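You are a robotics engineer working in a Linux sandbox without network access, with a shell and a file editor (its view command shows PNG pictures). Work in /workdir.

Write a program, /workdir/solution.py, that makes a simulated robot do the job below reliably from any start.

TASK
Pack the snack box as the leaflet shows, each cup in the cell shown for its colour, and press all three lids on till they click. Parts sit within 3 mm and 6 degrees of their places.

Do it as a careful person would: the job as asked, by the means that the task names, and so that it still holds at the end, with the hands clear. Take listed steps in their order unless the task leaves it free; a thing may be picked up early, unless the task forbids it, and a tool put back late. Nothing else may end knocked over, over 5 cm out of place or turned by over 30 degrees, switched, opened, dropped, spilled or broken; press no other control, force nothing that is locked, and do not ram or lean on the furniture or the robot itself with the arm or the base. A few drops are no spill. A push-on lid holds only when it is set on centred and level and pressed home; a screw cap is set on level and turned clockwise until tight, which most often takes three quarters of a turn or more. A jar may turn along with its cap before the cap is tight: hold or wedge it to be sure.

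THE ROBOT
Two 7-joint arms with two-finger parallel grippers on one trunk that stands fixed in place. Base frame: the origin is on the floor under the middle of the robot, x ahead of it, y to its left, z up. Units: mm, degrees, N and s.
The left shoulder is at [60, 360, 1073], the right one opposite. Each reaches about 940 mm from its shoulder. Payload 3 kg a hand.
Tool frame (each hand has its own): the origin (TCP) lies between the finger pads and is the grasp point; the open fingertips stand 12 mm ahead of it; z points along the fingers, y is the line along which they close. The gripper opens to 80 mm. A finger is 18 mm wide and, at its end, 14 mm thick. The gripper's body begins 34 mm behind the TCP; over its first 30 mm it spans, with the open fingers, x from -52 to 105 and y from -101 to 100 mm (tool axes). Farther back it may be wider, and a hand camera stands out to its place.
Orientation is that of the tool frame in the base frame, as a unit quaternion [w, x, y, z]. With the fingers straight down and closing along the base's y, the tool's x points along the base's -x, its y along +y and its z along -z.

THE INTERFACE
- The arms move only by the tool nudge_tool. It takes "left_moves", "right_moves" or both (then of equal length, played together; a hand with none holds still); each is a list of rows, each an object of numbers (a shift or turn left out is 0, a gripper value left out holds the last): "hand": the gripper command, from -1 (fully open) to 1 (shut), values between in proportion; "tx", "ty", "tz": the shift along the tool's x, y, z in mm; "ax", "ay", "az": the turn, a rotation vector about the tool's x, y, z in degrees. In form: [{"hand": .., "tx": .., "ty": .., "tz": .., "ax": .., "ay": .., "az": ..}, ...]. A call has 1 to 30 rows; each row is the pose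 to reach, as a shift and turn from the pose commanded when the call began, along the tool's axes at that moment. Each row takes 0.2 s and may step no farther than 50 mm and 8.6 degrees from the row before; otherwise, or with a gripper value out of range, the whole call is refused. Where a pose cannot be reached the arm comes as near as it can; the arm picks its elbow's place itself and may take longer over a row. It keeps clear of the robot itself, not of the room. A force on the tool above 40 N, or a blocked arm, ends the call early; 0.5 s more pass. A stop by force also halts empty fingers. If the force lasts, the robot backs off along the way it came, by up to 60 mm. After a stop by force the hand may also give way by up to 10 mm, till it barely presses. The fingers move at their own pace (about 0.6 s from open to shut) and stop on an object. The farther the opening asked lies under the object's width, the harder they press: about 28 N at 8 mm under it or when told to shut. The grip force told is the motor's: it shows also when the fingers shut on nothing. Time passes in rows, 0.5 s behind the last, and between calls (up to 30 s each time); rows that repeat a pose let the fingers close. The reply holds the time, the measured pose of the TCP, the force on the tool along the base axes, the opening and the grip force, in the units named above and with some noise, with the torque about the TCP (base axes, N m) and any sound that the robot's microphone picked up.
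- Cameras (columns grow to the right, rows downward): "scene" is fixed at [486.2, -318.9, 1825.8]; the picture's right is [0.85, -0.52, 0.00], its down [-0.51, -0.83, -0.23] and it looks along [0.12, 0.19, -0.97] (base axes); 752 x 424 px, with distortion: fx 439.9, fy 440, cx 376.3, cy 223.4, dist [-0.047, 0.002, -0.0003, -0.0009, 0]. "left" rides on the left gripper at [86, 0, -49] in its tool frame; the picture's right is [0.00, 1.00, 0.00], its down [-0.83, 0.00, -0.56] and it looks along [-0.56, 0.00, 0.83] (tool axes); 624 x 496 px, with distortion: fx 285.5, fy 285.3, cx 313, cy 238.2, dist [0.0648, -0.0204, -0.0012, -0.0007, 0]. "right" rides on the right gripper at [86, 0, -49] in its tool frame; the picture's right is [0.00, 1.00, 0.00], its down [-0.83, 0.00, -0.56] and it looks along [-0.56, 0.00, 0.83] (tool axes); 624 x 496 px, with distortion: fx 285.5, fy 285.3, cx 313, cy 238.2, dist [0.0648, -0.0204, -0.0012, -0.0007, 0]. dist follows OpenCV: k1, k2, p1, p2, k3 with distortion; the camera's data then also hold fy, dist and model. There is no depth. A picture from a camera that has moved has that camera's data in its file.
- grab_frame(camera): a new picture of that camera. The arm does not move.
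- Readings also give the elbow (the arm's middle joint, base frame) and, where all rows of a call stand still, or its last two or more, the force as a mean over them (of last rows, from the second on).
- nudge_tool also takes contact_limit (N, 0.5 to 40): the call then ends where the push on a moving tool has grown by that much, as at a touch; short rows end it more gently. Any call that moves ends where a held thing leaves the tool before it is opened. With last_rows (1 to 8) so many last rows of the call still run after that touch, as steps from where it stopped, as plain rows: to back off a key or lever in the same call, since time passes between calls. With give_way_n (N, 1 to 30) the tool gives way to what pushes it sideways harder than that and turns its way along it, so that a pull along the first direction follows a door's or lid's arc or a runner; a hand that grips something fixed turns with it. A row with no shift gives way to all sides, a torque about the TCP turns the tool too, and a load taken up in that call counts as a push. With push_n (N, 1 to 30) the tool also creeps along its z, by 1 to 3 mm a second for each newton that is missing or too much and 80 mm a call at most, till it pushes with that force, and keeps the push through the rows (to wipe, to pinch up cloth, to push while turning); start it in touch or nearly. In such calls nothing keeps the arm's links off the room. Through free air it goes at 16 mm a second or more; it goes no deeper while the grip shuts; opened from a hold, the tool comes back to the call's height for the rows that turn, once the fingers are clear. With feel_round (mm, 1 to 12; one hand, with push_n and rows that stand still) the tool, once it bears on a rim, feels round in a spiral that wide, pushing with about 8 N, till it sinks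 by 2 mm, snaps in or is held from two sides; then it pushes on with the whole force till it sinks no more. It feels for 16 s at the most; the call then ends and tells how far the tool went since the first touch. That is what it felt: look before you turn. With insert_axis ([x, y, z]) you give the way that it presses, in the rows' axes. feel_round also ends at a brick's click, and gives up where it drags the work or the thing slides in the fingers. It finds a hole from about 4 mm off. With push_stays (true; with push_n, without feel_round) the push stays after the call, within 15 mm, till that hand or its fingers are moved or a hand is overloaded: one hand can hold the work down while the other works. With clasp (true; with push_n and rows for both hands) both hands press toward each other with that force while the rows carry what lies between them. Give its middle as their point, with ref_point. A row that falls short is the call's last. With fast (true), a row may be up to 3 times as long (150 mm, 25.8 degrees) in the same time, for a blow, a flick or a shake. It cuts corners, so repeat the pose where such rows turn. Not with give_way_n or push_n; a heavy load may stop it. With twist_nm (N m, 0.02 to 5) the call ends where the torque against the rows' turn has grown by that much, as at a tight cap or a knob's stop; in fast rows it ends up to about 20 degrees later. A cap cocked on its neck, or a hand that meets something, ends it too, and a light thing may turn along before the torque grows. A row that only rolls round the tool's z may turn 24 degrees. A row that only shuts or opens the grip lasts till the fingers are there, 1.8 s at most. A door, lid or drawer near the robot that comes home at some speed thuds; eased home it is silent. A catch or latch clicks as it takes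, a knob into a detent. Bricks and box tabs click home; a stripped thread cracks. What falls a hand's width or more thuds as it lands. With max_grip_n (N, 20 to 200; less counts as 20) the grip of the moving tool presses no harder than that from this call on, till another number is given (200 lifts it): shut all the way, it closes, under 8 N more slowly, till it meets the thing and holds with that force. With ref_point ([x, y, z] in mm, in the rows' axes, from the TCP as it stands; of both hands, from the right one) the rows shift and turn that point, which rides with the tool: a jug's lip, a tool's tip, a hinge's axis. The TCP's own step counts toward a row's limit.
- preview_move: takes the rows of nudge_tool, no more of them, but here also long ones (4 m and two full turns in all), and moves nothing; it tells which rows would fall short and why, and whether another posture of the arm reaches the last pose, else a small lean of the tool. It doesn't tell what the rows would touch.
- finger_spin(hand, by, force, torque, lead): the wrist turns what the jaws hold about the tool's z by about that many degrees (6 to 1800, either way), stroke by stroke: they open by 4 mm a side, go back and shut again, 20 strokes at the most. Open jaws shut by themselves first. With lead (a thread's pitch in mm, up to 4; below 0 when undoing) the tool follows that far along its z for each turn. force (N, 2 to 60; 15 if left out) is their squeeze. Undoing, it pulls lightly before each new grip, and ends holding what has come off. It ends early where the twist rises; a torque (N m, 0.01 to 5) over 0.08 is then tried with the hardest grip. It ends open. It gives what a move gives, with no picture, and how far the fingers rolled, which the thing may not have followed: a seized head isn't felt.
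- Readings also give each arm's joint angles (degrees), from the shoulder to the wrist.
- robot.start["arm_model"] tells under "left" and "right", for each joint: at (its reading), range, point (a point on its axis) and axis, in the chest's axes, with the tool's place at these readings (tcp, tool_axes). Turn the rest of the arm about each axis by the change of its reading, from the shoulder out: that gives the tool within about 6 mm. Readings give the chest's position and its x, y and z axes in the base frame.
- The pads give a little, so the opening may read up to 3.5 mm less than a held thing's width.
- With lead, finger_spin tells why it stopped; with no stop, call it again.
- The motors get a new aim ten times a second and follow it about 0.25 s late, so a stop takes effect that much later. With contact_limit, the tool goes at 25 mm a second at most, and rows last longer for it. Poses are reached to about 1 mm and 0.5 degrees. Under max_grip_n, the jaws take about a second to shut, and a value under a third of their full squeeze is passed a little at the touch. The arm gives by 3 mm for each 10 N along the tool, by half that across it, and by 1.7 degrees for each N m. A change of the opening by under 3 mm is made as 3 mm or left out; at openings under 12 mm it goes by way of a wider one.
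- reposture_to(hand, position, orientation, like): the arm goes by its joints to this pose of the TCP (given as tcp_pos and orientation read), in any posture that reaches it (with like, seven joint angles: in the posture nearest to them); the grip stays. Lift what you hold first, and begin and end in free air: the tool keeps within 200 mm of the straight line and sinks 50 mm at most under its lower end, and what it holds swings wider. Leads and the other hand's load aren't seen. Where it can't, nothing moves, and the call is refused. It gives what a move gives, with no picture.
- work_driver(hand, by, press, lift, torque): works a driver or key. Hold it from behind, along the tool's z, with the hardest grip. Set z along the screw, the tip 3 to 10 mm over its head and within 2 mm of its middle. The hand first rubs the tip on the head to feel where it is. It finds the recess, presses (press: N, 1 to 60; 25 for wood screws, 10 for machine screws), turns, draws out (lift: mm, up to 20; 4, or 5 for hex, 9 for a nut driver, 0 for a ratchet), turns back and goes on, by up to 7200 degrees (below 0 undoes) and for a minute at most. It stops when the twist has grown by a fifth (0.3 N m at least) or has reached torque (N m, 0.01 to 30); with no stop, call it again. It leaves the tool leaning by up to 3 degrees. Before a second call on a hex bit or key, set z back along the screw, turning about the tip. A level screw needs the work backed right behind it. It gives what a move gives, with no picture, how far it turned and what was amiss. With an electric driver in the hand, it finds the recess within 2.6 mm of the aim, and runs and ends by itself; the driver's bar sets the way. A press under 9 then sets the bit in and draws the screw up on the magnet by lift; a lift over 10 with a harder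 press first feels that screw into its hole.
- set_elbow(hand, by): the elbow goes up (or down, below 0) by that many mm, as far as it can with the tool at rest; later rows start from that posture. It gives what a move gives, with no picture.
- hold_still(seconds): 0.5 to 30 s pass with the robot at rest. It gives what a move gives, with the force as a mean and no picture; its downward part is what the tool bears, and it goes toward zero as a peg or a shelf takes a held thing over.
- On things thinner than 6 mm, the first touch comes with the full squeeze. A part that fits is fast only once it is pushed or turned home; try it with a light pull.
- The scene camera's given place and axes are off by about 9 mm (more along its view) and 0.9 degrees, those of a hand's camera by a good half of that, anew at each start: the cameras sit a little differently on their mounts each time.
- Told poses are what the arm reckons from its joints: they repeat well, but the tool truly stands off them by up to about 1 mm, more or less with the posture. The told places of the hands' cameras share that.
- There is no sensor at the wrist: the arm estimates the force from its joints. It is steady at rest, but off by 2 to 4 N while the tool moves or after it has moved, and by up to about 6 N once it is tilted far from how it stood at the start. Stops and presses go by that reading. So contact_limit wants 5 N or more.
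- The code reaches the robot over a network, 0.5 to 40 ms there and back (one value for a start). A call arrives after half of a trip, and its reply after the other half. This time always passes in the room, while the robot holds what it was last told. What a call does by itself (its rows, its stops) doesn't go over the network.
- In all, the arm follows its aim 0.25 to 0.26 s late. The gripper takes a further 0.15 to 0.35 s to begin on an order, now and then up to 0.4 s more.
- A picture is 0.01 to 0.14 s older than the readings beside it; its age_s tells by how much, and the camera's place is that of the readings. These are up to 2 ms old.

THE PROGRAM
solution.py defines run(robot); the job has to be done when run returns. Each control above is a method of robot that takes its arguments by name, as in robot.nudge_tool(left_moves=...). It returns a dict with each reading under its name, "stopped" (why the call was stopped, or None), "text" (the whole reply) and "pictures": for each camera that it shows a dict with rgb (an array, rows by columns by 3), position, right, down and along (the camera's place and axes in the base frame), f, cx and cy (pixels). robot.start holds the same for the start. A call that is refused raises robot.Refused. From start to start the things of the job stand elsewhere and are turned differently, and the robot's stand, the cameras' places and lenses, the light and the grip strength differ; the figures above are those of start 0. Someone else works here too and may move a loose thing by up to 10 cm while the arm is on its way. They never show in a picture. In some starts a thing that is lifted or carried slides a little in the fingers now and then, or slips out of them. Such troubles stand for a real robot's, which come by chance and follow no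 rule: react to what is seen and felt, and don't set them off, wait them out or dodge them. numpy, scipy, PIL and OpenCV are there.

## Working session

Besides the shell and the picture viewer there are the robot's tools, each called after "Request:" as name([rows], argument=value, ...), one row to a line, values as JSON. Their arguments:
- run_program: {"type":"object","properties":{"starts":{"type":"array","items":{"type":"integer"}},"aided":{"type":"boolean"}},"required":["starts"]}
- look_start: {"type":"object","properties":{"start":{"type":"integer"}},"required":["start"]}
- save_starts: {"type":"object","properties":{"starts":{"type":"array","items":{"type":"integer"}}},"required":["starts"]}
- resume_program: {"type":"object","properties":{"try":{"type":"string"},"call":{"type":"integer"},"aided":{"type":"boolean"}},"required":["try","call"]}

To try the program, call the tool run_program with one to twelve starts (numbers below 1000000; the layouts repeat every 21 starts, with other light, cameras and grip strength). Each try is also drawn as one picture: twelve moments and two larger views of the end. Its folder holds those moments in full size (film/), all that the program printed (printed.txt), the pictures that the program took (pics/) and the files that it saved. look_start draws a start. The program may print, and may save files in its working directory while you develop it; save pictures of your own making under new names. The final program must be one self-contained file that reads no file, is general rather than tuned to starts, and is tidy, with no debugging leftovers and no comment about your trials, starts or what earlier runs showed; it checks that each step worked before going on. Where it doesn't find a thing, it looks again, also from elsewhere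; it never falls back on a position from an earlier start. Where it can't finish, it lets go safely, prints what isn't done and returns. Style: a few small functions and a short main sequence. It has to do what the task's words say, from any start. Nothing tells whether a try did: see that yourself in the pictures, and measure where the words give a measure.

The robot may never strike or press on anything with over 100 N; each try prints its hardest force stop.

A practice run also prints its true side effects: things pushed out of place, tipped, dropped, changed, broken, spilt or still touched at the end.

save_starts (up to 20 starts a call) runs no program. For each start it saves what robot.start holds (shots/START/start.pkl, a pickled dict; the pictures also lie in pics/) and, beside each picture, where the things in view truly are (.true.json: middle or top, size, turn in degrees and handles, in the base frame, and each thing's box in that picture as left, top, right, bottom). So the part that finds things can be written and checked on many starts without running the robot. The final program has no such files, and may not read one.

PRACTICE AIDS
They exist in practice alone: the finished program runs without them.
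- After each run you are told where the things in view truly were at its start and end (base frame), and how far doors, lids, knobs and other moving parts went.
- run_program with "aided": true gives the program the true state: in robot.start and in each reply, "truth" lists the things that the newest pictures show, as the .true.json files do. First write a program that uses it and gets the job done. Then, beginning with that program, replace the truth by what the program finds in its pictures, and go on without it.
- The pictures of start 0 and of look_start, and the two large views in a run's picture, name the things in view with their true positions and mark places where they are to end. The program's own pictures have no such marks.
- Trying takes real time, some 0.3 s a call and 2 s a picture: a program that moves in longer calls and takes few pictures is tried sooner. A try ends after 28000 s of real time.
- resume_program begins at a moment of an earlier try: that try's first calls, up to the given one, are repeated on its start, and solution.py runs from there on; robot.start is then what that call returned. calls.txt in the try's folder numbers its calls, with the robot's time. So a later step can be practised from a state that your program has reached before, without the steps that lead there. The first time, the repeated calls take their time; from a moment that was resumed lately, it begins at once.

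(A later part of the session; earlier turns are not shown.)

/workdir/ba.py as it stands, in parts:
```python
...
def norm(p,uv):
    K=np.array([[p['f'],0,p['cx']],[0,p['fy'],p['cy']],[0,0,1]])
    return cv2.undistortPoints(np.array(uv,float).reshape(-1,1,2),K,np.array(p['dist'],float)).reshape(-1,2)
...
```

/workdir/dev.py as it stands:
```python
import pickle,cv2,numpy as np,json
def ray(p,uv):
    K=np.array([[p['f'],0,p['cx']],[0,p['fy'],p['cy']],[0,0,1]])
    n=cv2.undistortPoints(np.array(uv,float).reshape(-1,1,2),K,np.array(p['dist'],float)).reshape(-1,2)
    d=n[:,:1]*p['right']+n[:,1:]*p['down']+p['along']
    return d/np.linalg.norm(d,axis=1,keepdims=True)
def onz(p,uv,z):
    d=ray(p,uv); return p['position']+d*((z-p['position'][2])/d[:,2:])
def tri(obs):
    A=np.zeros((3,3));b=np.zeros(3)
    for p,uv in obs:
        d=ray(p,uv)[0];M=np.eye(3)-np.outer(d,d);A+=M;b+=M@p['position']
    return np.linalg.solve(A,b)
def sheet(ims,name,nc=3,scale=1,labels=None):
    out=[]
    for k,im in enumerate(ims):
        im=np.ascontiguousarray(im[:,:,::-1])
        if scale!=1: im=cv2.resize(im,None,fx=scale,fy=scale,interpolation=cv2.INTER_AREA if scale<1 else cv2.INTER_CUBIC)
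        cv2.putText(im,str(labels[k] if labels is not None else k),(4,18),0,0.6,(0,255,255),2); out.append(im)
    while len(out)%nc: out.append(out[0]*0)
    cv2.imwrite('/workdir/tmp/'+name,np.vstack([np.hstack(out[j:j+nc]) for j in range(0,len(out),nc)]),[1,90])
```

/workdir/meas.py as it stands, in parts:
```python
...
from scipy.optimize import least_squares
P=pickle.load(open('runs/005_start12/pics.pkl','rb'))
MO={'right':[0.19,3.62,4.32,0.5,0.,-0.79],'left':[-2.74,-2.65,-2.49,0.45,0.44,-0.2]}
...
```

View /workdir/tmp/a.jpg

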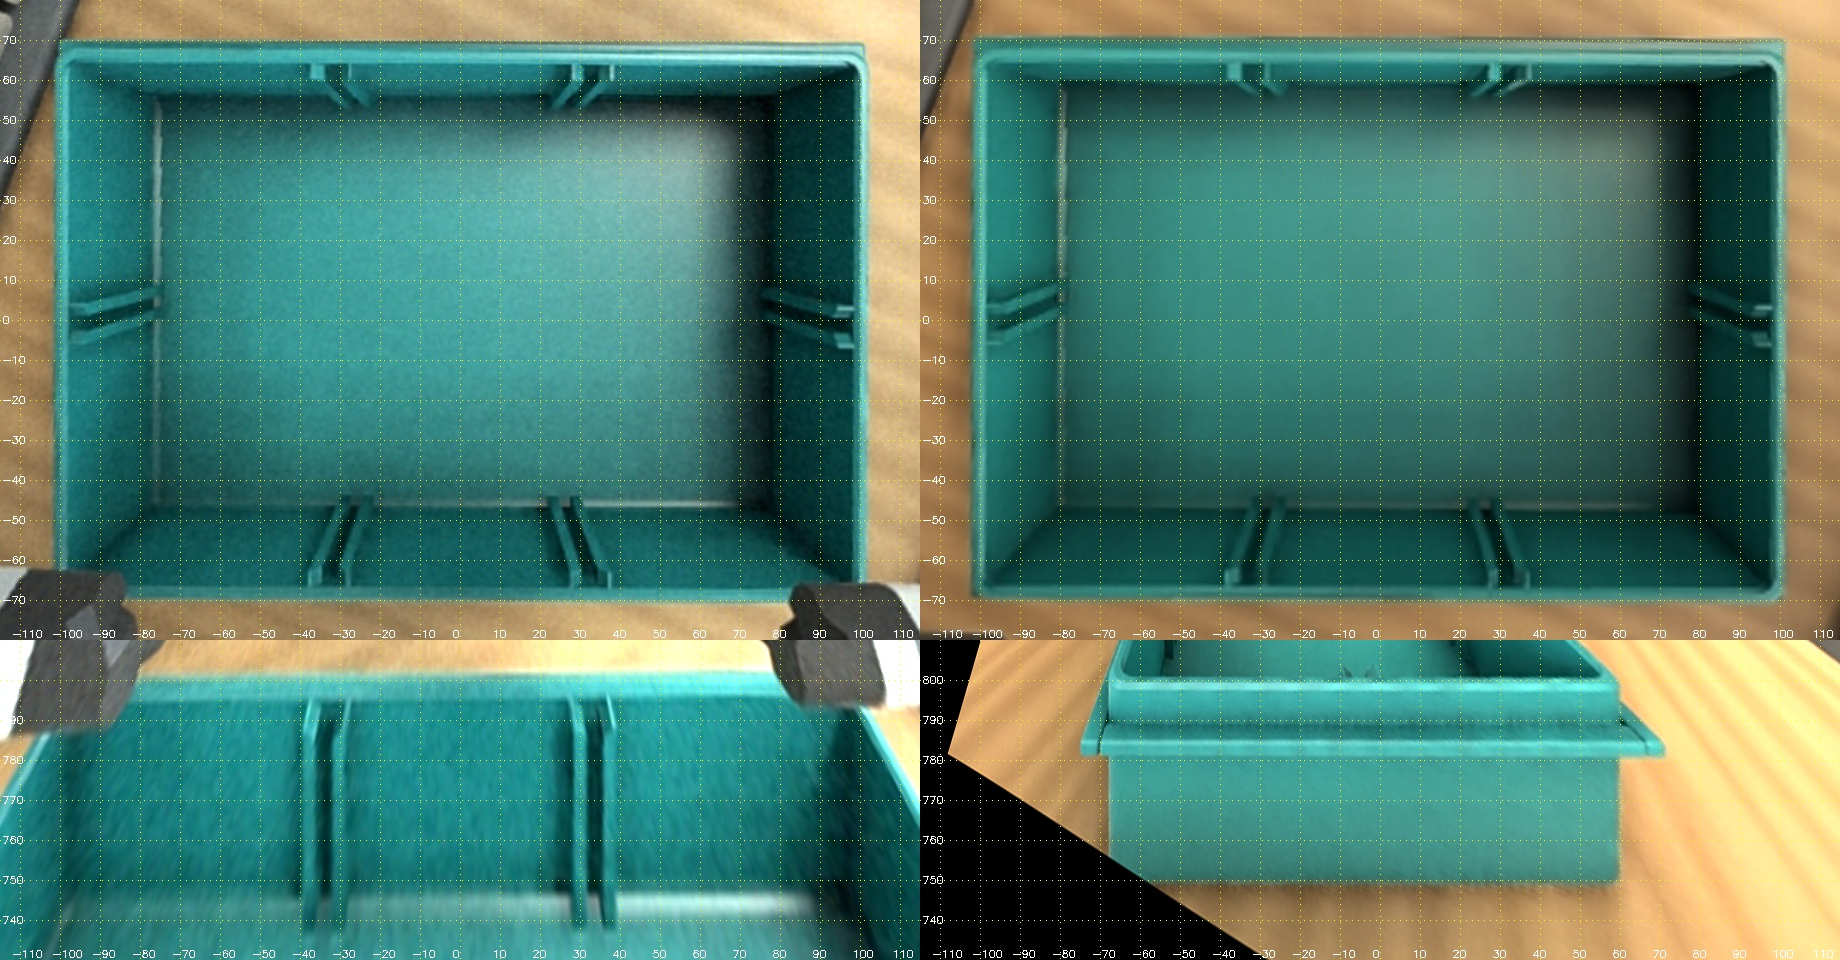

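```bash
cd /workdir; cat > vis0.py <<'E'
import numpy as np, cv2
from scipy.optimize import least_squares
from scipy.spatial.transform import Rotation as Rot

def pose(p=(0,0,0), turn=(0,0,0)):
    T=np.eye(4); T[:3,:3]=Rot.from_rotvec(turn,degrees=True).as_matrix(); T[:3,3]=p; return T
def apply(T,X): return np.asarray(X,float)@T[:3,:3].T+T[:3,3]
def slab(length,width,z0,z1,radius=0.0,x=0.0,y=0.0,taper=0.0):
    a=np.radians(np.add.outer([0,90,180,270],np.linspace(0,90,2+int(radius/2.5))))
    corners=np.array([[1,1],[-1,1],[-1,-1],[1,-1]])[:,None]*[length/2-radius,width/2-radius]+[x,y]
    rings=[(corners+r*np.dstack([np.cos(a),np.sin(a)])).reshape(-1,2) for r in (radius-taper,radius)]
    return np.vstack([np.c_[ring,np.full(len(ring),z)] for ring,z in zip(rings,(z0,z1))])
COL={'teal':(176,22,.3),'blue':(204,20,.15),'red':(2,12,.6),'orange':(24,9,.62),'yellow':(44,11,.58),'green':(98,30,.3),'purple':(274,35,.25)}
class View:
    def __init__(s,pic,mount=np.eye(4)):
        s.K=np.array([[pic['f'],0,pic['cx']],[0,pic['fy'],pic['cy']],[0,0,1]])
        s.size=pic['rgb'].shape[1::-1]
        mx,my=cv2.initUndistortRectifyMap(s.K,np.array(pic['dist'],float),None,s.K,s.size,cv2.CV_32FC1)
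        s.rgb=cv2.GaussianBlur(cv2.remap(pic['rgb'].astype(np.float32)/255,mx,my,cv2.INTER_LINEAR),(0,0),.7)
        s.free=((mx>2)&(my>2)&(mx<s.size[0]-3)&(my<s.size[1]-3)).astype(np.float32)
        s.free[325:,:205]=0;s.free[325:,420:]=0
        s.told=np.eye(4); s.told[:3,:3]=Rot.from_matrix(np.array([pic['right'],pic['down'],pic['along']]).T).as_matrix(); s.told[:3,3]=pic['position']
        s.T=s.told@mount; s.hsv=cv2.cvtColor(s.rgb,cv2.COLOR_RGB2HSV)
    def project(s,X,T=None):
        T=s.T if T is None else T
        c=(X-T[:3,3])@T[:3,:3]@s.K.T
        return c[...,:2]/np.maximum(c[...,2:],1)
    def colour(s,name):
        h,sa,v=cv2.split(s.hsv)
        if name=='white':
            wood=np.median(v[(abs(h-31)<8)&(abs(sa-.47)<.15)])
            return np.clip((s.rgb.min(2)/wood-.5)/.4,0,1)*np.clip((.35-sa)/.1,0,1)
        hue,span,sat=COL[name]
        return np.clip((span-abs((h-hue+180)%360-180))/span*3,0,1)*np.clip((sa-sat)/.12+.5,0,1)
def sample(im,uv):
    uv=uv.astype(np.float32); return cv2.remap(im,uv[...,0],uv[...,1],cv2.INTER_LINEAR)
def outline(v,pieces,T):
    """(piece vertex i, j, fraction) of silhouette samples"""
    V=np.vstack(pieces);uv=v.project(apply(T,V));o=0;I=[];hulls=[]
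    for k,p in enumerate(pieces):
        h=cv2.convexHull(uv[o:o+len(p)].astype(np.float32),returnPoints=False)[:,0]+o;o+=len(p);hulls.append(uv[h].astype(np.float32))
        j=np.roll(h,-1);L=np.r_[0,np.cumsum(np.linalg.norm(uv[j]-uv[h],axis=1))]
        t=np.arange(1,L[-1],3.);e=np.searchsorted(L,t)-1
        I.append(np.c_[h[e],j[e],(t-L[e])/(L[e+1]-L[e]),np.full(len(e),k)])
    I=np.vstack(I);i,j,f=I[:,0].astype(int),I[:,1].astype(int),I[:,2:3]
    q=v.project(apply(T,V[i]*(1-f)+V[j]*f));d=uv[j]-uv[i];n=d[:,::-1]*[1,-1]/np.linalg.norm(d,axis=1,keepdims=True)
    ok=np.array([all(cv2.pointPolygonTest(h,tuple(a+2*b),False)<0 for h in hulls) for a,b in zip(q,n)])
    ok&=sample(v.free,q[None])[0]>.99
    return i[ok],j[ok],f[ok],q[ok],n[ok]
def edges(v,m,q,n,reach):
    t=np.arange(-reach-3,reach+3.1,.5);uv=q[:,None]+t[:,None]*n[:,None]
    c,m=sample(v.rgb,uv),sample(m,uv)
    step=np.linalg.norm(c[:,4:-8]-c[:,8:-4],axis=2)
    side=np.clip(np.maximum(m[:,:-12],m[:,3:-9])-np.minimum(m[:,12:],m[:,9:-3]),0,1)
    t=t[6:-6];g=step*side
    k=np.clip(np.argmax(g*np.exp(-.5*(t/reach)**2),1),1,len(t)-2);r=np.arange(len(k))
    good=(side[r,k]>.25)&(step[r,k]>.025)
    a,b,c=step[r,k-1],step[r,k],step[r,k+1]
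    off=t[k]+.5*np.clip((a-c)/np.minimum(2*(a-2*b+c),-1e-6),-1,1)
    return q+off[:,None]*n,good
def draw(v,pieces,T,im=None,col=(1,0,1),s=3):
    if im is None: im=cv2.resize(v.rgb,None,fx=s,fy=s,interpolation=cv2.INTER_CUBIC)
    for a in outline(v,pieces,T)[3]: cv2.circle(im,tuple(np.round((a+.5)*s-.5).astype(int).tolist()),1,col,-1)
    return im
E
cat > dims.py <<'E'
from vis0 import *
from dev import sheet,pickle
P=pickle.load(open('runs/005_start12/pics.pkl','rb'))
MO={'right':[0.19,3.62,4.32,0.5,0.,-0.79],'left':[-2.74,-2.65,-2.49,0.45,0.44,-0.2]}
def fitdims(name,ids,colour,shape,d0,p0,sig_pose,sig_d,cal=False,P=P,MO=MO):
    V=[View(P[i],pose(MO[P[i]['side']][:3],MO[P[i]['side']][3:])) for i in ids];M=[v.colour(colour) for v in V]
    x0=np.r_[p0,MO['right'],MO['left'],d0].astype(float);x=x0.copy()
    sig=np.r_[sig_pose,np.tile([10,10,10,2,2,2],2)*(1 if cal else 1e-4),sig_d]
    def unpack(x):
        return pose(x[:3],[0,0,x[5]])@pose(turn=[x[3],x[4],0]),[v.told@pose(*(x[6:12] if P[i]['side']=='right' else x[12:18]).reshape(2,3)) for v,i in zip(V,ids)],shape(*x[18:])
    for reach in (8,5,3,2,2):
        T,C,S=unpack(x);obs=[]
        for v,c,m in zip(V,C,M):
            v.T=c;i,j,f,q,n=outline(v,S,T)
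            if not len(q): obs.append((i,j,f,q,n,1));continue
            e,g=edges(v,m,q,n,reach);obs.append((i[g],j[g],f[g],e[g],n[g],len(g)))
        def res(x,split=False):
            T,C,S=unpack(x);W=np.vstack(S)
            r=[((v.project(apply(T,W[i]*(1-f)+W[j]*f),c)-e)*n).sum(1) for v,c,(i,j,f,e,n,_) in zip(V,C,obs)]
            return r if split else np.concatenate(r+[(x-x0)/sig])
        x=x0+sig*least_squares(lambda y:res(x0+sig*y),(x-x0)/sig,loss='cauchy',f_scale=reach/3).x
    r=res(x,True)
    print(name,'pose',np.round(x[:6],2),'dims',np.round(x[18:],2),'med',np.round([np.median(abs(a)) for a in r if len(a)],2),'cover',np.round([(abs(a)<1.2).sum()/o[5] for a,o in zip(r,obs)],2))
    if cal: print(np.round(x[6:18],2))
    return V,unpack(x),x
if __name__=='__main__':
    np.set_printoptions(linewidth=200,suppress=True)
    box=lambda l,w,h,fl,fw,f0,f1,t:[slab(l,w,0,h,5,taper=t),slab(fl,fw,f0,f1)]
    ids=list(range(13))+list(range(22,30))+[38,39,40,41]
    V,(T,C,S),x=fitdims('box',ids,'teal',box,[204,138,54,214,148,41,44,0],[518,10,740,0,0,111],[9,9,.001,.001,.001,9],[3]*8,True)
    V,(T,C,S),x=fitdims('box',ids,'teal',box,[204,138,54,214,148,41,44,0],[518,10,740,0,0,111],[9,9,3,.001,.001,9],[3]*8,False)
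    fitdims('box',ids,'teal',box,[204,138,54,214,148,41,44,0],[518,10,740,0,0,111],[9,9,.001,.001,.001,9],[.001]*5+[3,3,.001],True)
    cup=lambda a,b,h:[slab(2*b,2*b,0,h,26,taper=b-a)*[1,1,1]]
    cup=lambda a,b,h:[slab(52,52,0,h,26,taper=(b-a)*26/b)*[b/26,b/26,1]]
    for c,p in [('red',(461,-399)),('yellow',(528,-213)),('orange',(527,-307)),('orange',(540,-380)),('purple',(357,-395)),('green',(364,-288))]:
        fitdims(c,range(13,22),c,cup,[23,26,44],[*p,748,0,0,0],[9,9,.01,.01,.01,.01],[3]*3)
    fitdims('dip',range(17,22),'white',cup,[29,29,12],[663,-297,748,0,0,0],[9,9,.01,.01,.01,.01],[3]*3)
    fitdims('dip',range(17,22),'white',cup,[29,29,12],[646,-398,748,0,0,0],[9,9,9,19,19,.01],[.01]*3)
    blk=lambda L,W,lobe,neck,h,t:[slab(lobe,W,0,h,9,x=s*(L-lobe)/2,taper=t) for s in(1,-1)]+[slab(60,neck,0,h)]
    for y in (220,308,396): V2,(T2,C2,S2),x=fitdims('block',range(30,38),'blue',blk,[126,58,45,28,20,0],[421,y,748,0,0,0],[9,9,.01,.01,.01,9],[3]*6)
    hd=lambda l,w,z0,z1:[slab(l,w,z0,z1,2.5)]
    V3,(T3,C3,S3),x=fitdims('handle',range(30,38),'teal',hd,[64,12,40,60],[593,307,748,0,0,90],[9,9,.01,.01,.01,9],[5]*4)
    dv=lambda l,w,h:[slab(l,w,0,h)]
    fitdims('short',[13,14,15,16,17,18],'white',dv,[130,3,48],[410,-195,748,0,0,0],[9,9,.01,.01,.01,9],[3]*3)
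    fitdims('long',[13,14,15,16,17,18],'white',dv,[196,3,28],[450,-155,748,0,0,0],[9,9,.01,.01,.01,9],[3]*3)
    ims=[draw(V[-2],S,T)[0:800,450:1600],draw(V2[1],S2,T2)[250:1050,700:1850]]
    sheet([(np.clip(i,0,1)*255).astype(np.uint8) for i in ims],'a.jpg',2,.8)
E
time python3 dims.py
```

```text
box pose [519.42   9.83 740.     0.     0.   110.74] dims [205.02 141.7   51.42 212.54 147.35  39.43  44.81   1.26] med [0.85 0.41 0.31 0.93 0.53 0.55 0.48 0.32 0.52 0.43 0.92 0.39 0.61 0.86 0.49 0.44 0.32 0.5  0.62 0.3  0.83 0.3  0.4  0.38 0.47] cover [0.58 0.83 0.92 0.84 0.84 0.87 0.73 0.98 0.92 0.73 0.67 0.82 0.91 0.56 0.79 0.88 0.89 0.77 0.86 0.95 0.82 0.86 0.83 0.95 0.86]
[ 0.01  4.12  3.54  0.6   0.08 -0.8  -2.82 -1.91 -2.95  0.5   0.43 -0.1 ]
box pose [519.39   9.99 740.23   0.     0.37 110.77] dims [204.95 141.43  50.69 212.5  147.4   40.07  43.81   1.4 ] med [0.64 0.45 0.51 0.72 0.54 0.52 0.5  0.19 0.52 0.54 0.73 0.52 0.61 0.97 0.5  0.46 0.36 0.62 0.85 0.33 0.98 0.36 0.34 0.41 0.46] cover [0.56 0.78 0.91 0.82 0.83 0.89 0.75 0.97 0.9  0.74 0.79 0.87 0.79 0.56 0.76 0.92 0.96 0.83 0.69 0.88 0.73 0.88 0.83 0.96 0.83]
box pose [519.65   9.94 740.    -0.     0.   110.83] dims [204.   138.    54.   214.   148.    39.56  44.9   -0.  ] med [0.68 0.56 0.4  0.96 0.74 0.81 0.58 0.41 0.52 0.48 0.9  0.5  0.46 1.02 0.51 0.25 0.32 0.23 0.5  0.21 0.51 0.23 0.31 0.33 0.49] cover [0.59 0.82 0.99 0.69 0.92 0.92 0.79 0.95 0.84 0.73 0.69 0.63 0.99 0.48 0.8  0.94 0.87 0.83 0.81 0.99 0.79 0.98 0.84 0.83 0.82]
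[ 1.24  3.5   1.95  0.42 -0.18 -0.99 -2.75 -2.16 -4.2   0.45  0.45 -0.21]
red pose [ 461.71 -398.02  748.     -0.     -0.     -0.  ] dims [22.54 24.5  43.5 ] med [0.5  0.45 0.7  0.3  0.29 0.49 0.72 0.49] cover [0.82 0.97 0.86 0.   0.94 0.9  0.92 0.51 0.82]
yellow pose [ 528.75 -212.29  748.     -0.     -0.     -0.  ] dims [22.59 26.04 41.25] med [0.37 0.38 0.52 0.32 0.25 0.33 0.49 0.4 ] cover [0.9  0.97 0.93 0.94 1.   0.96 0.83 0.8  0.  ]
orange pose [ 527.84 -306.32  748.     -0.     -0.      0.  ] dims [22.75 26.02 42.84] med [0.26 0.54 0.6  0.37 0.41 0.5  0.46 0.62 0.24] cover [1.   0.74 0.75 0.88 0.75 0.73 0.75 0.68 1.  ]
orange pose [ 540.81 -379.1   748.     -0.     -0.     -0.  ] dims [22.73 26.   42.8 ] med [0.32 0.48 0.45 0.48 0.57 0.16 0.57 0.44] cover [0.   0.7  0.76 1.   0.8  0.72 1.   0.86 0.81]
purple pose [ 357.87 -394.18  748.     -0.     -0.      0.  ] dims [22.7  24.3  43.54] med [0.7  0.94 0.13 0.2 ] cover [0.82 1.   0.   0.   0.96 0.89 0.   0.   0.  ]
green pose [ 365.28 -287.21  748.     -0.      0.     -0.  ] dims [22.44 25.16 42.52] med [0.5  0.89 0.5  0.43 0.76 0.51] cover [0.91 0.45 0.87 0.92 0.69 0.79 0.   0.   0.  ]
dip pose [ 663.43 -296.02  748.     -0.     -0.     -0.  ] dims [28.36 28.77 11.34] med [0.19 0.15 0.18 0.15] cover [0.84 0.   0.84 0.68 0.94]
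dip pose [ 645.52 -395.79  746.67   12.06    9.83    0.  ] dims [29. 29. 12.] med [0.26 0.39 0.23 0.17 0.24] cover [0.87 0.86 1.   0.83 1.  ]
block pose [421.87 220.   748.     0.    -0.    -0.13] dims [126.02  57.88  50.02  29.58  17.92   0.32] med [0.16 0.36 0.21 0.16 0.22 0.29 0.54 0.34] cover [0.97 1.   0.99 0.99 0.99 1.   0.95 0.99]
block pose [422.17 308.15 748.     0.    -0.    -0.17] dims [126.05  57.84  49.99  29.66  17.9    0.18] med [0.14 0.35 0.36 0.12 0.2  0.08 0.44 0.35] cover [0.97 0.97 0.96 0.98 0.99 1.   0.91 0.95]
block pose [422.53 396.34 748.     0.     0.    -0.16] dims [125.94  57.62  49.92  29.43  18.09   0.14] med [0.18 0.23 0.33 0.18 0.22 0.04 0.41 0.39] cover [0.96 0.98 0.98 0.65 0.98 1.   0.87 0.97]
handle pose [594.47 307.32 748.    -0.    -0.    89.68] dims [69.25 14.23 36.82 57.44] med [0.24 0.28 0.2  0.31 0.43 0.2  0.35 0.51] cover [1.   1.   1.   1.   0.84 1.   0.97 0.87]
short pose [ 410.72 -194.44  748.      0.     -0.      0.  ] dims [130.13   3.13  47.99] med [0.39 0.14 0.62 0.17 0.3  0.1 ] cover [1.   0.77 0.92 0.47 0.46 0.33]
long pose [ 450.77 -154.48  748.     -0.     -0.      0.01] dims [196.38   3.2   27.22] med [0.2  0.25 0.39 0.15 0.17 0.38] cover [0.52 0.93 1.   0.48 0.49 0.48]
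real	0m12.487s
user	0m21.485s
sys	0m0.660s
```

```bash
cd /workdir; cat > t1.py <<'E'
from dims import *
np.set_printoptions(linewidth=200,suppress=True)
box=lambda l,w,h,fl,fw,f0,f1,t:[slab(l,w,0,h,5,taper=t),slab(fl,fw,f0,f1)]
ids=list(range(13))+list(range(22,30))+[38,39,40,41]
for p in P: p['position']=p['tcp']+p['R']@[85.8,0,-48.5]
V,(T,C,S),x=fitdims('box',ids,'teal',box,[204,138,54,214,148,41,44,0],[518,10,740,0,0,111],[9,9,.001,.001,.001,9],[3]*8,True)
V,(T,C,S),x=fitdims('box',ids,'teal',box,[204,138,54,214,148,41,44,0],[518,10,740,0,0,111],[9,9,.001,.001,.001,9],[.001]*5+[3,3,.001],True)
ims=[draw(V[-2],S,T)[0:800,450:1600],draw(V[-1],S,T)[0:800,150:1300],draw(V[3],S,T)[100:900,400:1550],draw(V[0],S,T)[300:1100,400:1550]]
sheet([(np.clip(i*1.3,0,1)*255).astype(np.uint8) for i in ims],'a.jpg',2,.8)
E
python3 t1.py
```

```text
box pose [518.69   9.58 740.     0.     0.   110.6 ] dims [204.9  142.09  51.71 212.84 147.41  39.84  44.78   1.12] med [0.91 0.37 0.51 0.63 0.42 0.54 0.34 0.43 0.59 0.51 0.68 0.37 0.56 0.82 0.61 0.45 0.2  0.55 0.47 0.32 0.47 0.38 0.31 0.24 0.75] cover [0.56 0.77 0.89 0.83 0.84 0.88 0.78 0.97 0.94 0.73 0.65 0.81 0.98 0.55 0.72 0.85 0.91 0.79 0.97 0.96 0.77 0.86 0.91 0.95 0.8 ]
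[ 0.38  4.59  3.1   0.68 -0.02 -0.66 -2.67 -1.44 -3.45  0.56  0.36 -0.02]
box pose [518.92   9.73 740.    -0.     0.   110.73] dims [204.   138.    54.   214.   148.    39.71  44.53  -0.  ] med [0.61 0.49 0.46 0.66 0.76 0.85 0.53 0.6  0.52 0.76 0.75 0.88 0.4  1.   0.51 0.46 0.34 0.35 0.51 0.16 0.54 0.37 0.35 0.33 0.46] cover [0.57 0.76 0.98 0.74 0.85 0.9  0.84 0.95 0.77 0.61 0.62 0.58 0.99 0.51 0.72 0.84 0.8  0.81 0.82 0.99 0.76 0.97 0.86 0.82 0.87]
[ 1.03  3.15  2.12  0.37 -0.15 -0.88 -2.7  -2.03 -4.21  0.47  0.42 -0.12]
```

View /workdir/tmp/a.jpg

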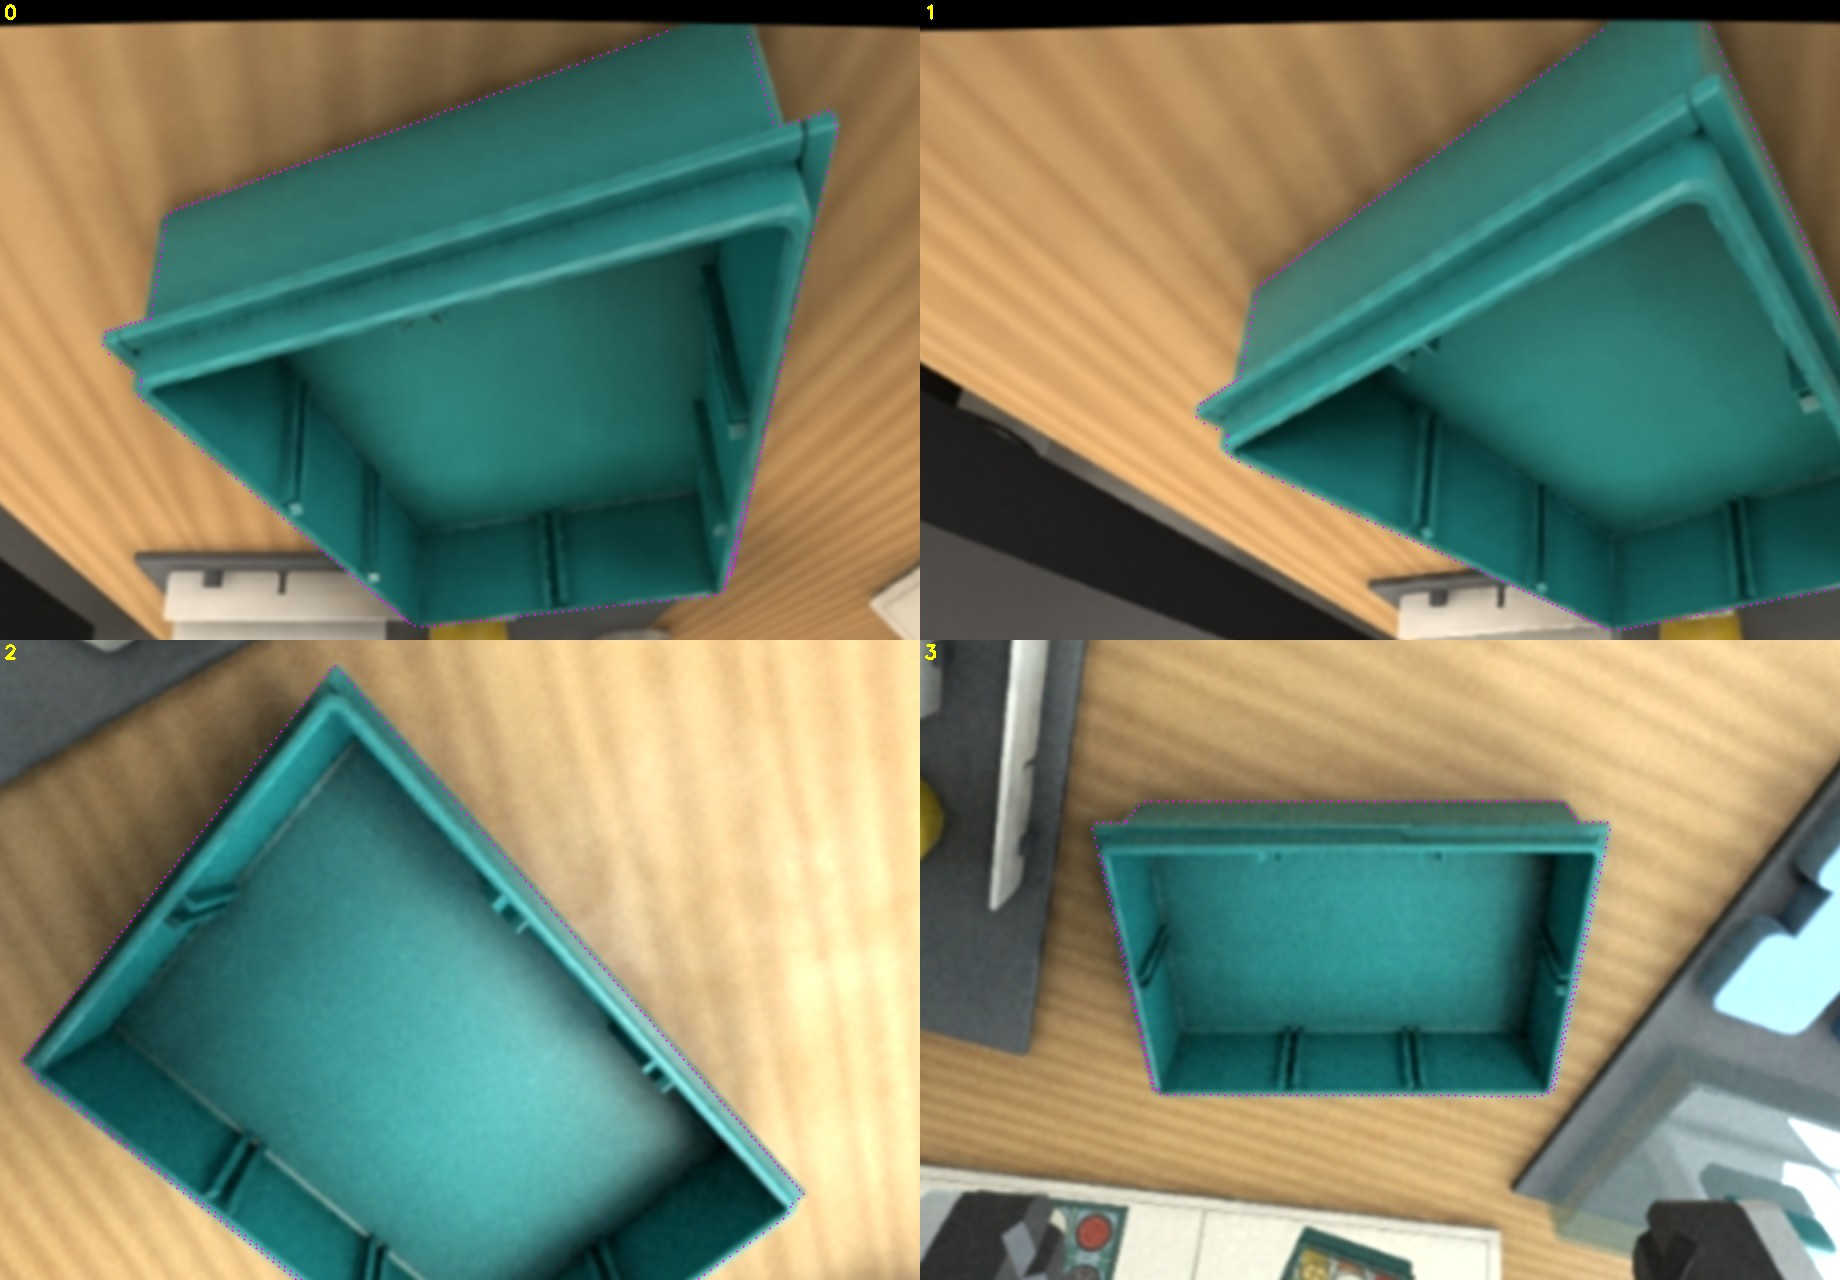

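```bash
cd /workdir; sed -i 's/tuple(a+2\*b)/tuple(a+.1*b)/' vis0.py; cat > t1.py <<'E'
from dims import *
np.set_printoptions(linewidth=200,suppress=True)
box=lambda l,w,h,fl,fw,f0,f1,t:[slab(l,w,0,h,5,taper=t),slab(fl,fw,f0,f1)]
ids=list(range(13))+list(range(22,30))+[38,39,40,41]
for mode in (0,1):
  if mode:
    for p in P: p['position']=p['tcp']+p['R']@[85.8,0,-48.5]
  V,(T,C,S),x=fitdims('box',ids,'teal',box,[204,138,54,214,148,41,44,0],[518,10,740,0,0,111],[9,9,.001,.001,.001,9],[3]*8,True)
  V,(T,C,S),x=fitdims('box',ids,'teal',box,[204,138,53.3,213.5,147.5,40.5,43.7,0],[518,10,740,0,0,111],[9,9,3,.001,.001,9],[.001]*8,True)
E
python3 t1.py
```

```text
box pose [519.45   9.92 740.     0.     0.   110.88] dims [204.21 139.03  52.33 214.23 148.7   39.65  42.18   0.15] med [0.62 0.49 0.47 0.6  0.36 0.47 0.38 0.33 0.39 0.49 0.34 0.53 0.39 0.84 0.44 0.26 0.27 0.24 0.62 0.14 0.85 0.16 0.26 0.3  0.36] cover [0.54 0.66 0.99 0.96 0.82 0.91 0.93 0.98 0.84 0.65 0.77 0.75 0.97 0.57 0.7  1.   1.   1.   0.87 0.99 0.73 0.96 0.94 0.95 0.96]
[ 0.19  2.6   3.26  0.32  0.03 -0.96 -2.59 -3.08 -3.19  0.37  0.4  -0.3 ]
box pose [519.65   9.96 740.14  -0.     0.   110.99] dims [204.  138.   53.3 213.5 147.5  40.5  43.7   0. ] med [0.8  0.58 0.49 0.55 0.48 0.53 0.48 0.47 0.46 0.5  0.65 0.74 0.43 1.   0.51 0.17 0.16 0.21 0.44 0.18 0.52 0.31 0.23 0.41 0.35] cover [0.54 0.67 0.99 0.83 0.86 0.84 0.85 0.85 0.89 0.61 0.67 0.67 1.   0.55 0.81 1.   0.99 0.99 0.86 0.99 0.81 0.97 0.93 0.86 0.92]
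[ 0.33  3.61  2.72  0.41  0.03 -1.13 -2.87 -2.54 -3.25  0.4   0.49 -0.4 ]
box pose [518.67   9.77 740.     0.     0.   110.66] dims [203.43 138.79  52.9  213.78 147.98  39.94  43.22   0.13] med [0.48 0.49 0.43 0.42 0.42 0.56 0.35 0.45 0.42 0.46 0.38 0.53 0.3  0.76 0.43 0.39 0.23 0.31 0.48 0.18 0.57 0.18 0.19 0.23 0.5 ] cover [0.61 0.9  0.95 0.95 0.83 0.91 0.96 0.98 0.84 0.53 0.96 0.86 0.98 0.6  0.77 1.   0.99 0.99 0.9  0.99 0.78 0.98 0.94 0.88 0.89]
[ 0.57  2.99  3.53  0.37 -0.08 -0.73 -2.47 -2.4  -3.18  0.46  0.34 -0.1 ]
box pose [518.71   9.96 740.28  -0.     0.   110.87] dims [204.  138.   53.3 213.5 147.5  40.5  43.7   0. ] med [0.55 0.46 0.44 0.58 0.62 0.7  0.42 0.48 0.47 0.5  0.43 0.52 0.27 0.78 0.37 0.24 0.26 0.35 0.48 0.17 0.46 0.37 0.3  0.38 0.34] cover [0.62 0.93 0.81 0.92 0.8  0.76 0.88 0.79 0.87 0.59 1.   0.98 0.98 0.6  0.88 1.   1.   0.99 0.75 0.99 0.77 0.97 0.93 0.86 0.91]
[ 0.43  3.39  3.35  0.41 -0.05 -0.96 -2.92 -2.36 -3.47  0.44  0.45 -0.28]
```

```bash
cd /workdir; cat > t1.py <<'E'
from dims import *
cup=lambda a,b,h:[slab(52,52,0,h,26,taper=(b-a)*26/b)*[b/26,b/26,1]]
ims=[]
for c,p,ids in [('red',(461.7,-398.2),(17,18,20)),('purple',(357.8,-394.2),(17,18,13)),('green',(364.8,-287.2),(17,18,13)),('orange',(527.8,-306.3),(17,18,19))]:
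  for i in ids:
    v=View(P[i],pose(MO['right'][:3],MO['right'][3:]));T=pose([*p,748]);S=cup(23,26,44)
    im=draw(v,S,T,s=3);u=(v.project(np.array([*p,775.]))*3).astype(int)
    im=np.pad(im,((150,150),(150,150),(0,0)))[u[1]:u[1]+300,u[0]:u[0]+300]
    ims.append((np.clip(im*1.5,0,1)*255).astype(np.uint8))
sheet(ims,'a.jpg',6,1)
E
python3 t1.py
```

```text
Traceback (most recent call last):
  File "/workdir/t1.py", line 10, in <module>
    sheet(ims,'a.jpg',6,1)
    ~~~~~^^^^^^^^^^^^^^^^^
  File "/workdir/dev.py", line 19, in sheet
    cv2.putText(im,str(labels[k] if labels is not None else k),(4,18),0,0.6,(0,255,255),2); out.append(im)
    ~~~~~~~~~~~^^^^^^^^^^^^^^^^^^^^^^^^^^^^^^^^^^^^^^^^^^^^^^^^^^^^^^^^^^^^^^^^^^^^^^^^^^^
cv2.error: OpenCV(4.12.0) :-1: error: (-5:Bad argument) in function 'putText'
> Overload resolution failed:
>  - Layout of the output array img is incompatible with cv::Mat
>  - Expected Ptr<cv::UMat> for argument 'img'
```

View /workdir/tmp/a.jpg

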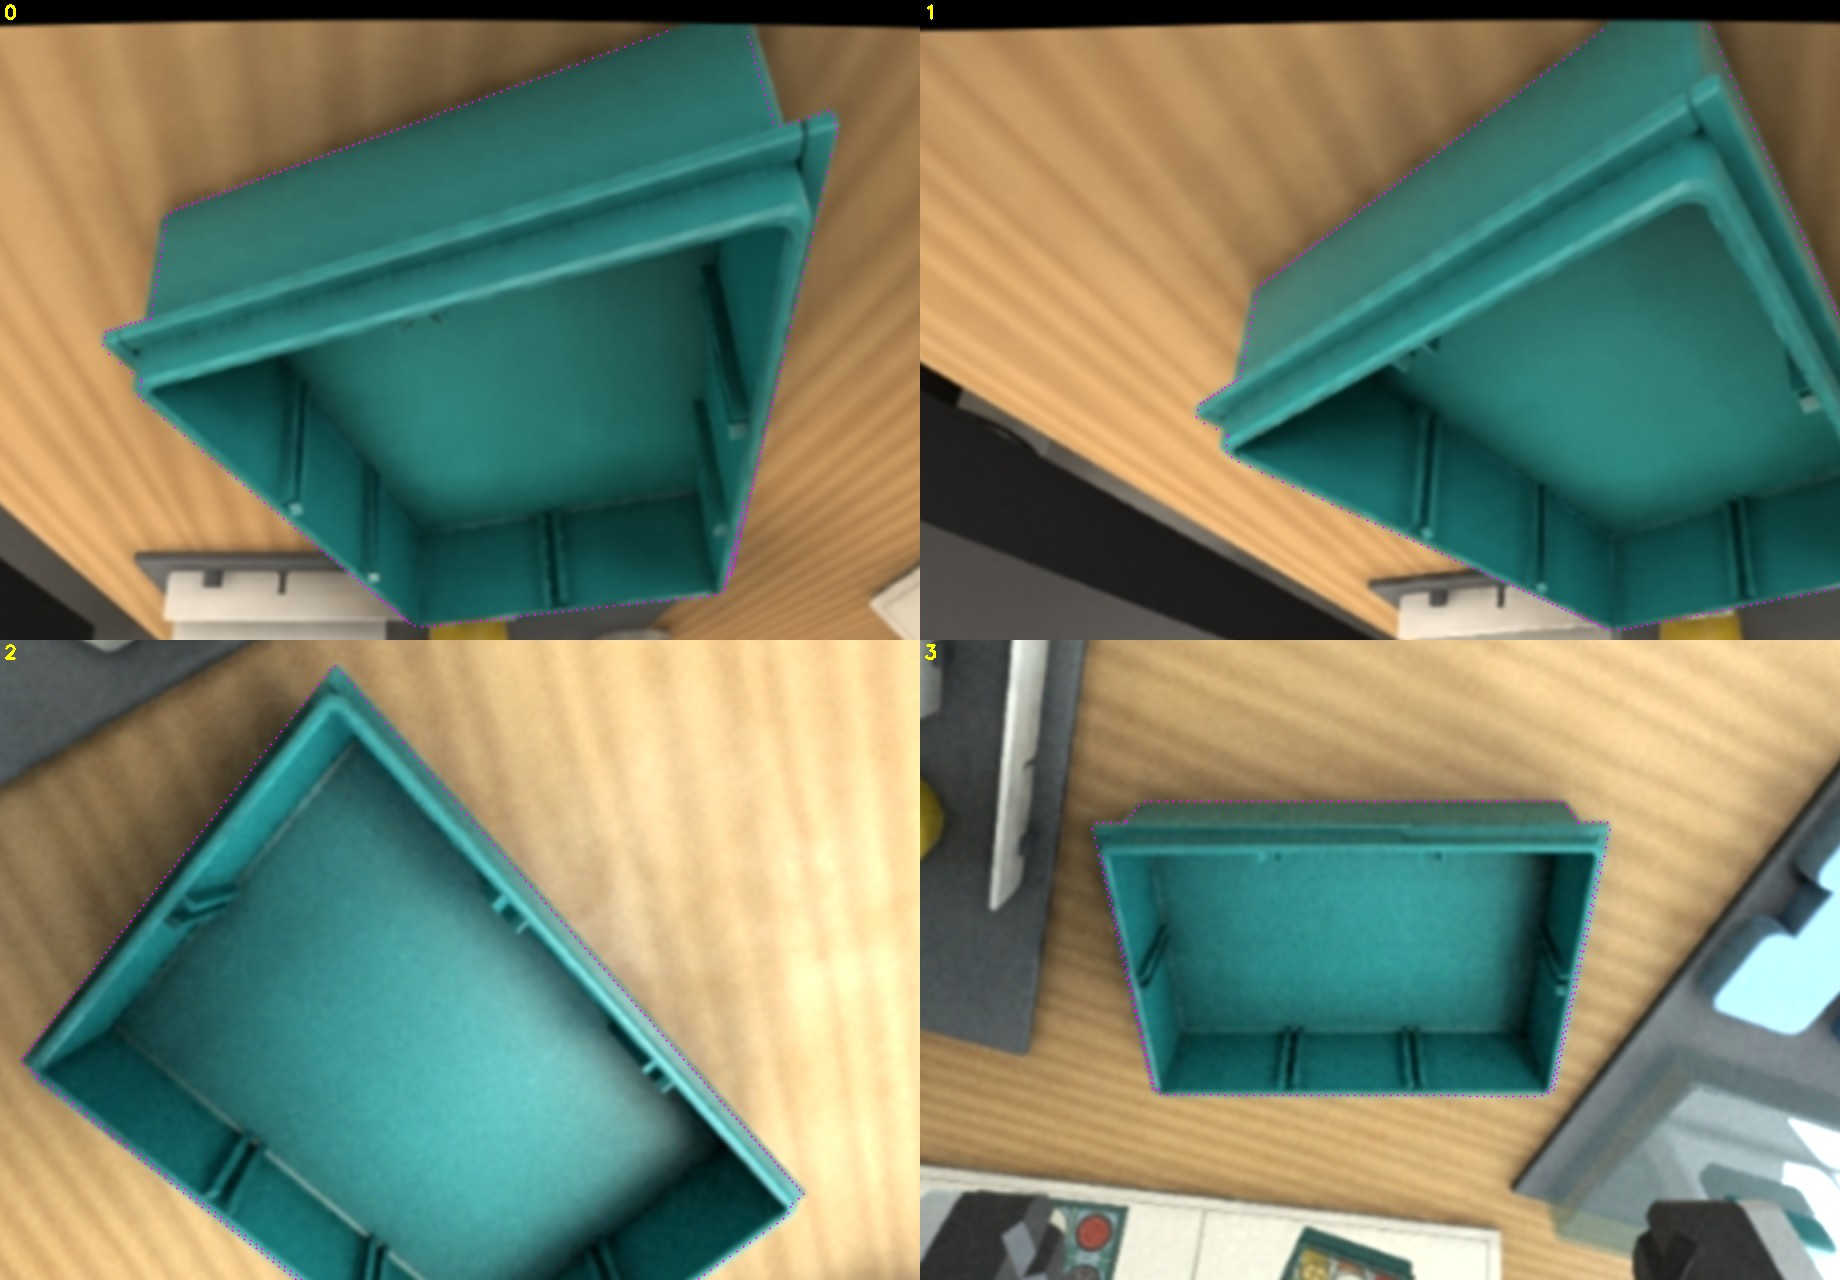

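```bash
cd /workdir; sed -i 's/(17,18,20)/(17,18,13)/; s/;u=(v.project(np.array(\[\*p,775.\]))\*3).astype(int)/;u=np.clip((v.project(np.array([*p,775.]))*3).astype(int),0,1400)/' t1.py; rm tmp/a.jpg; python3 t1.py
```

```text
(no output)
```

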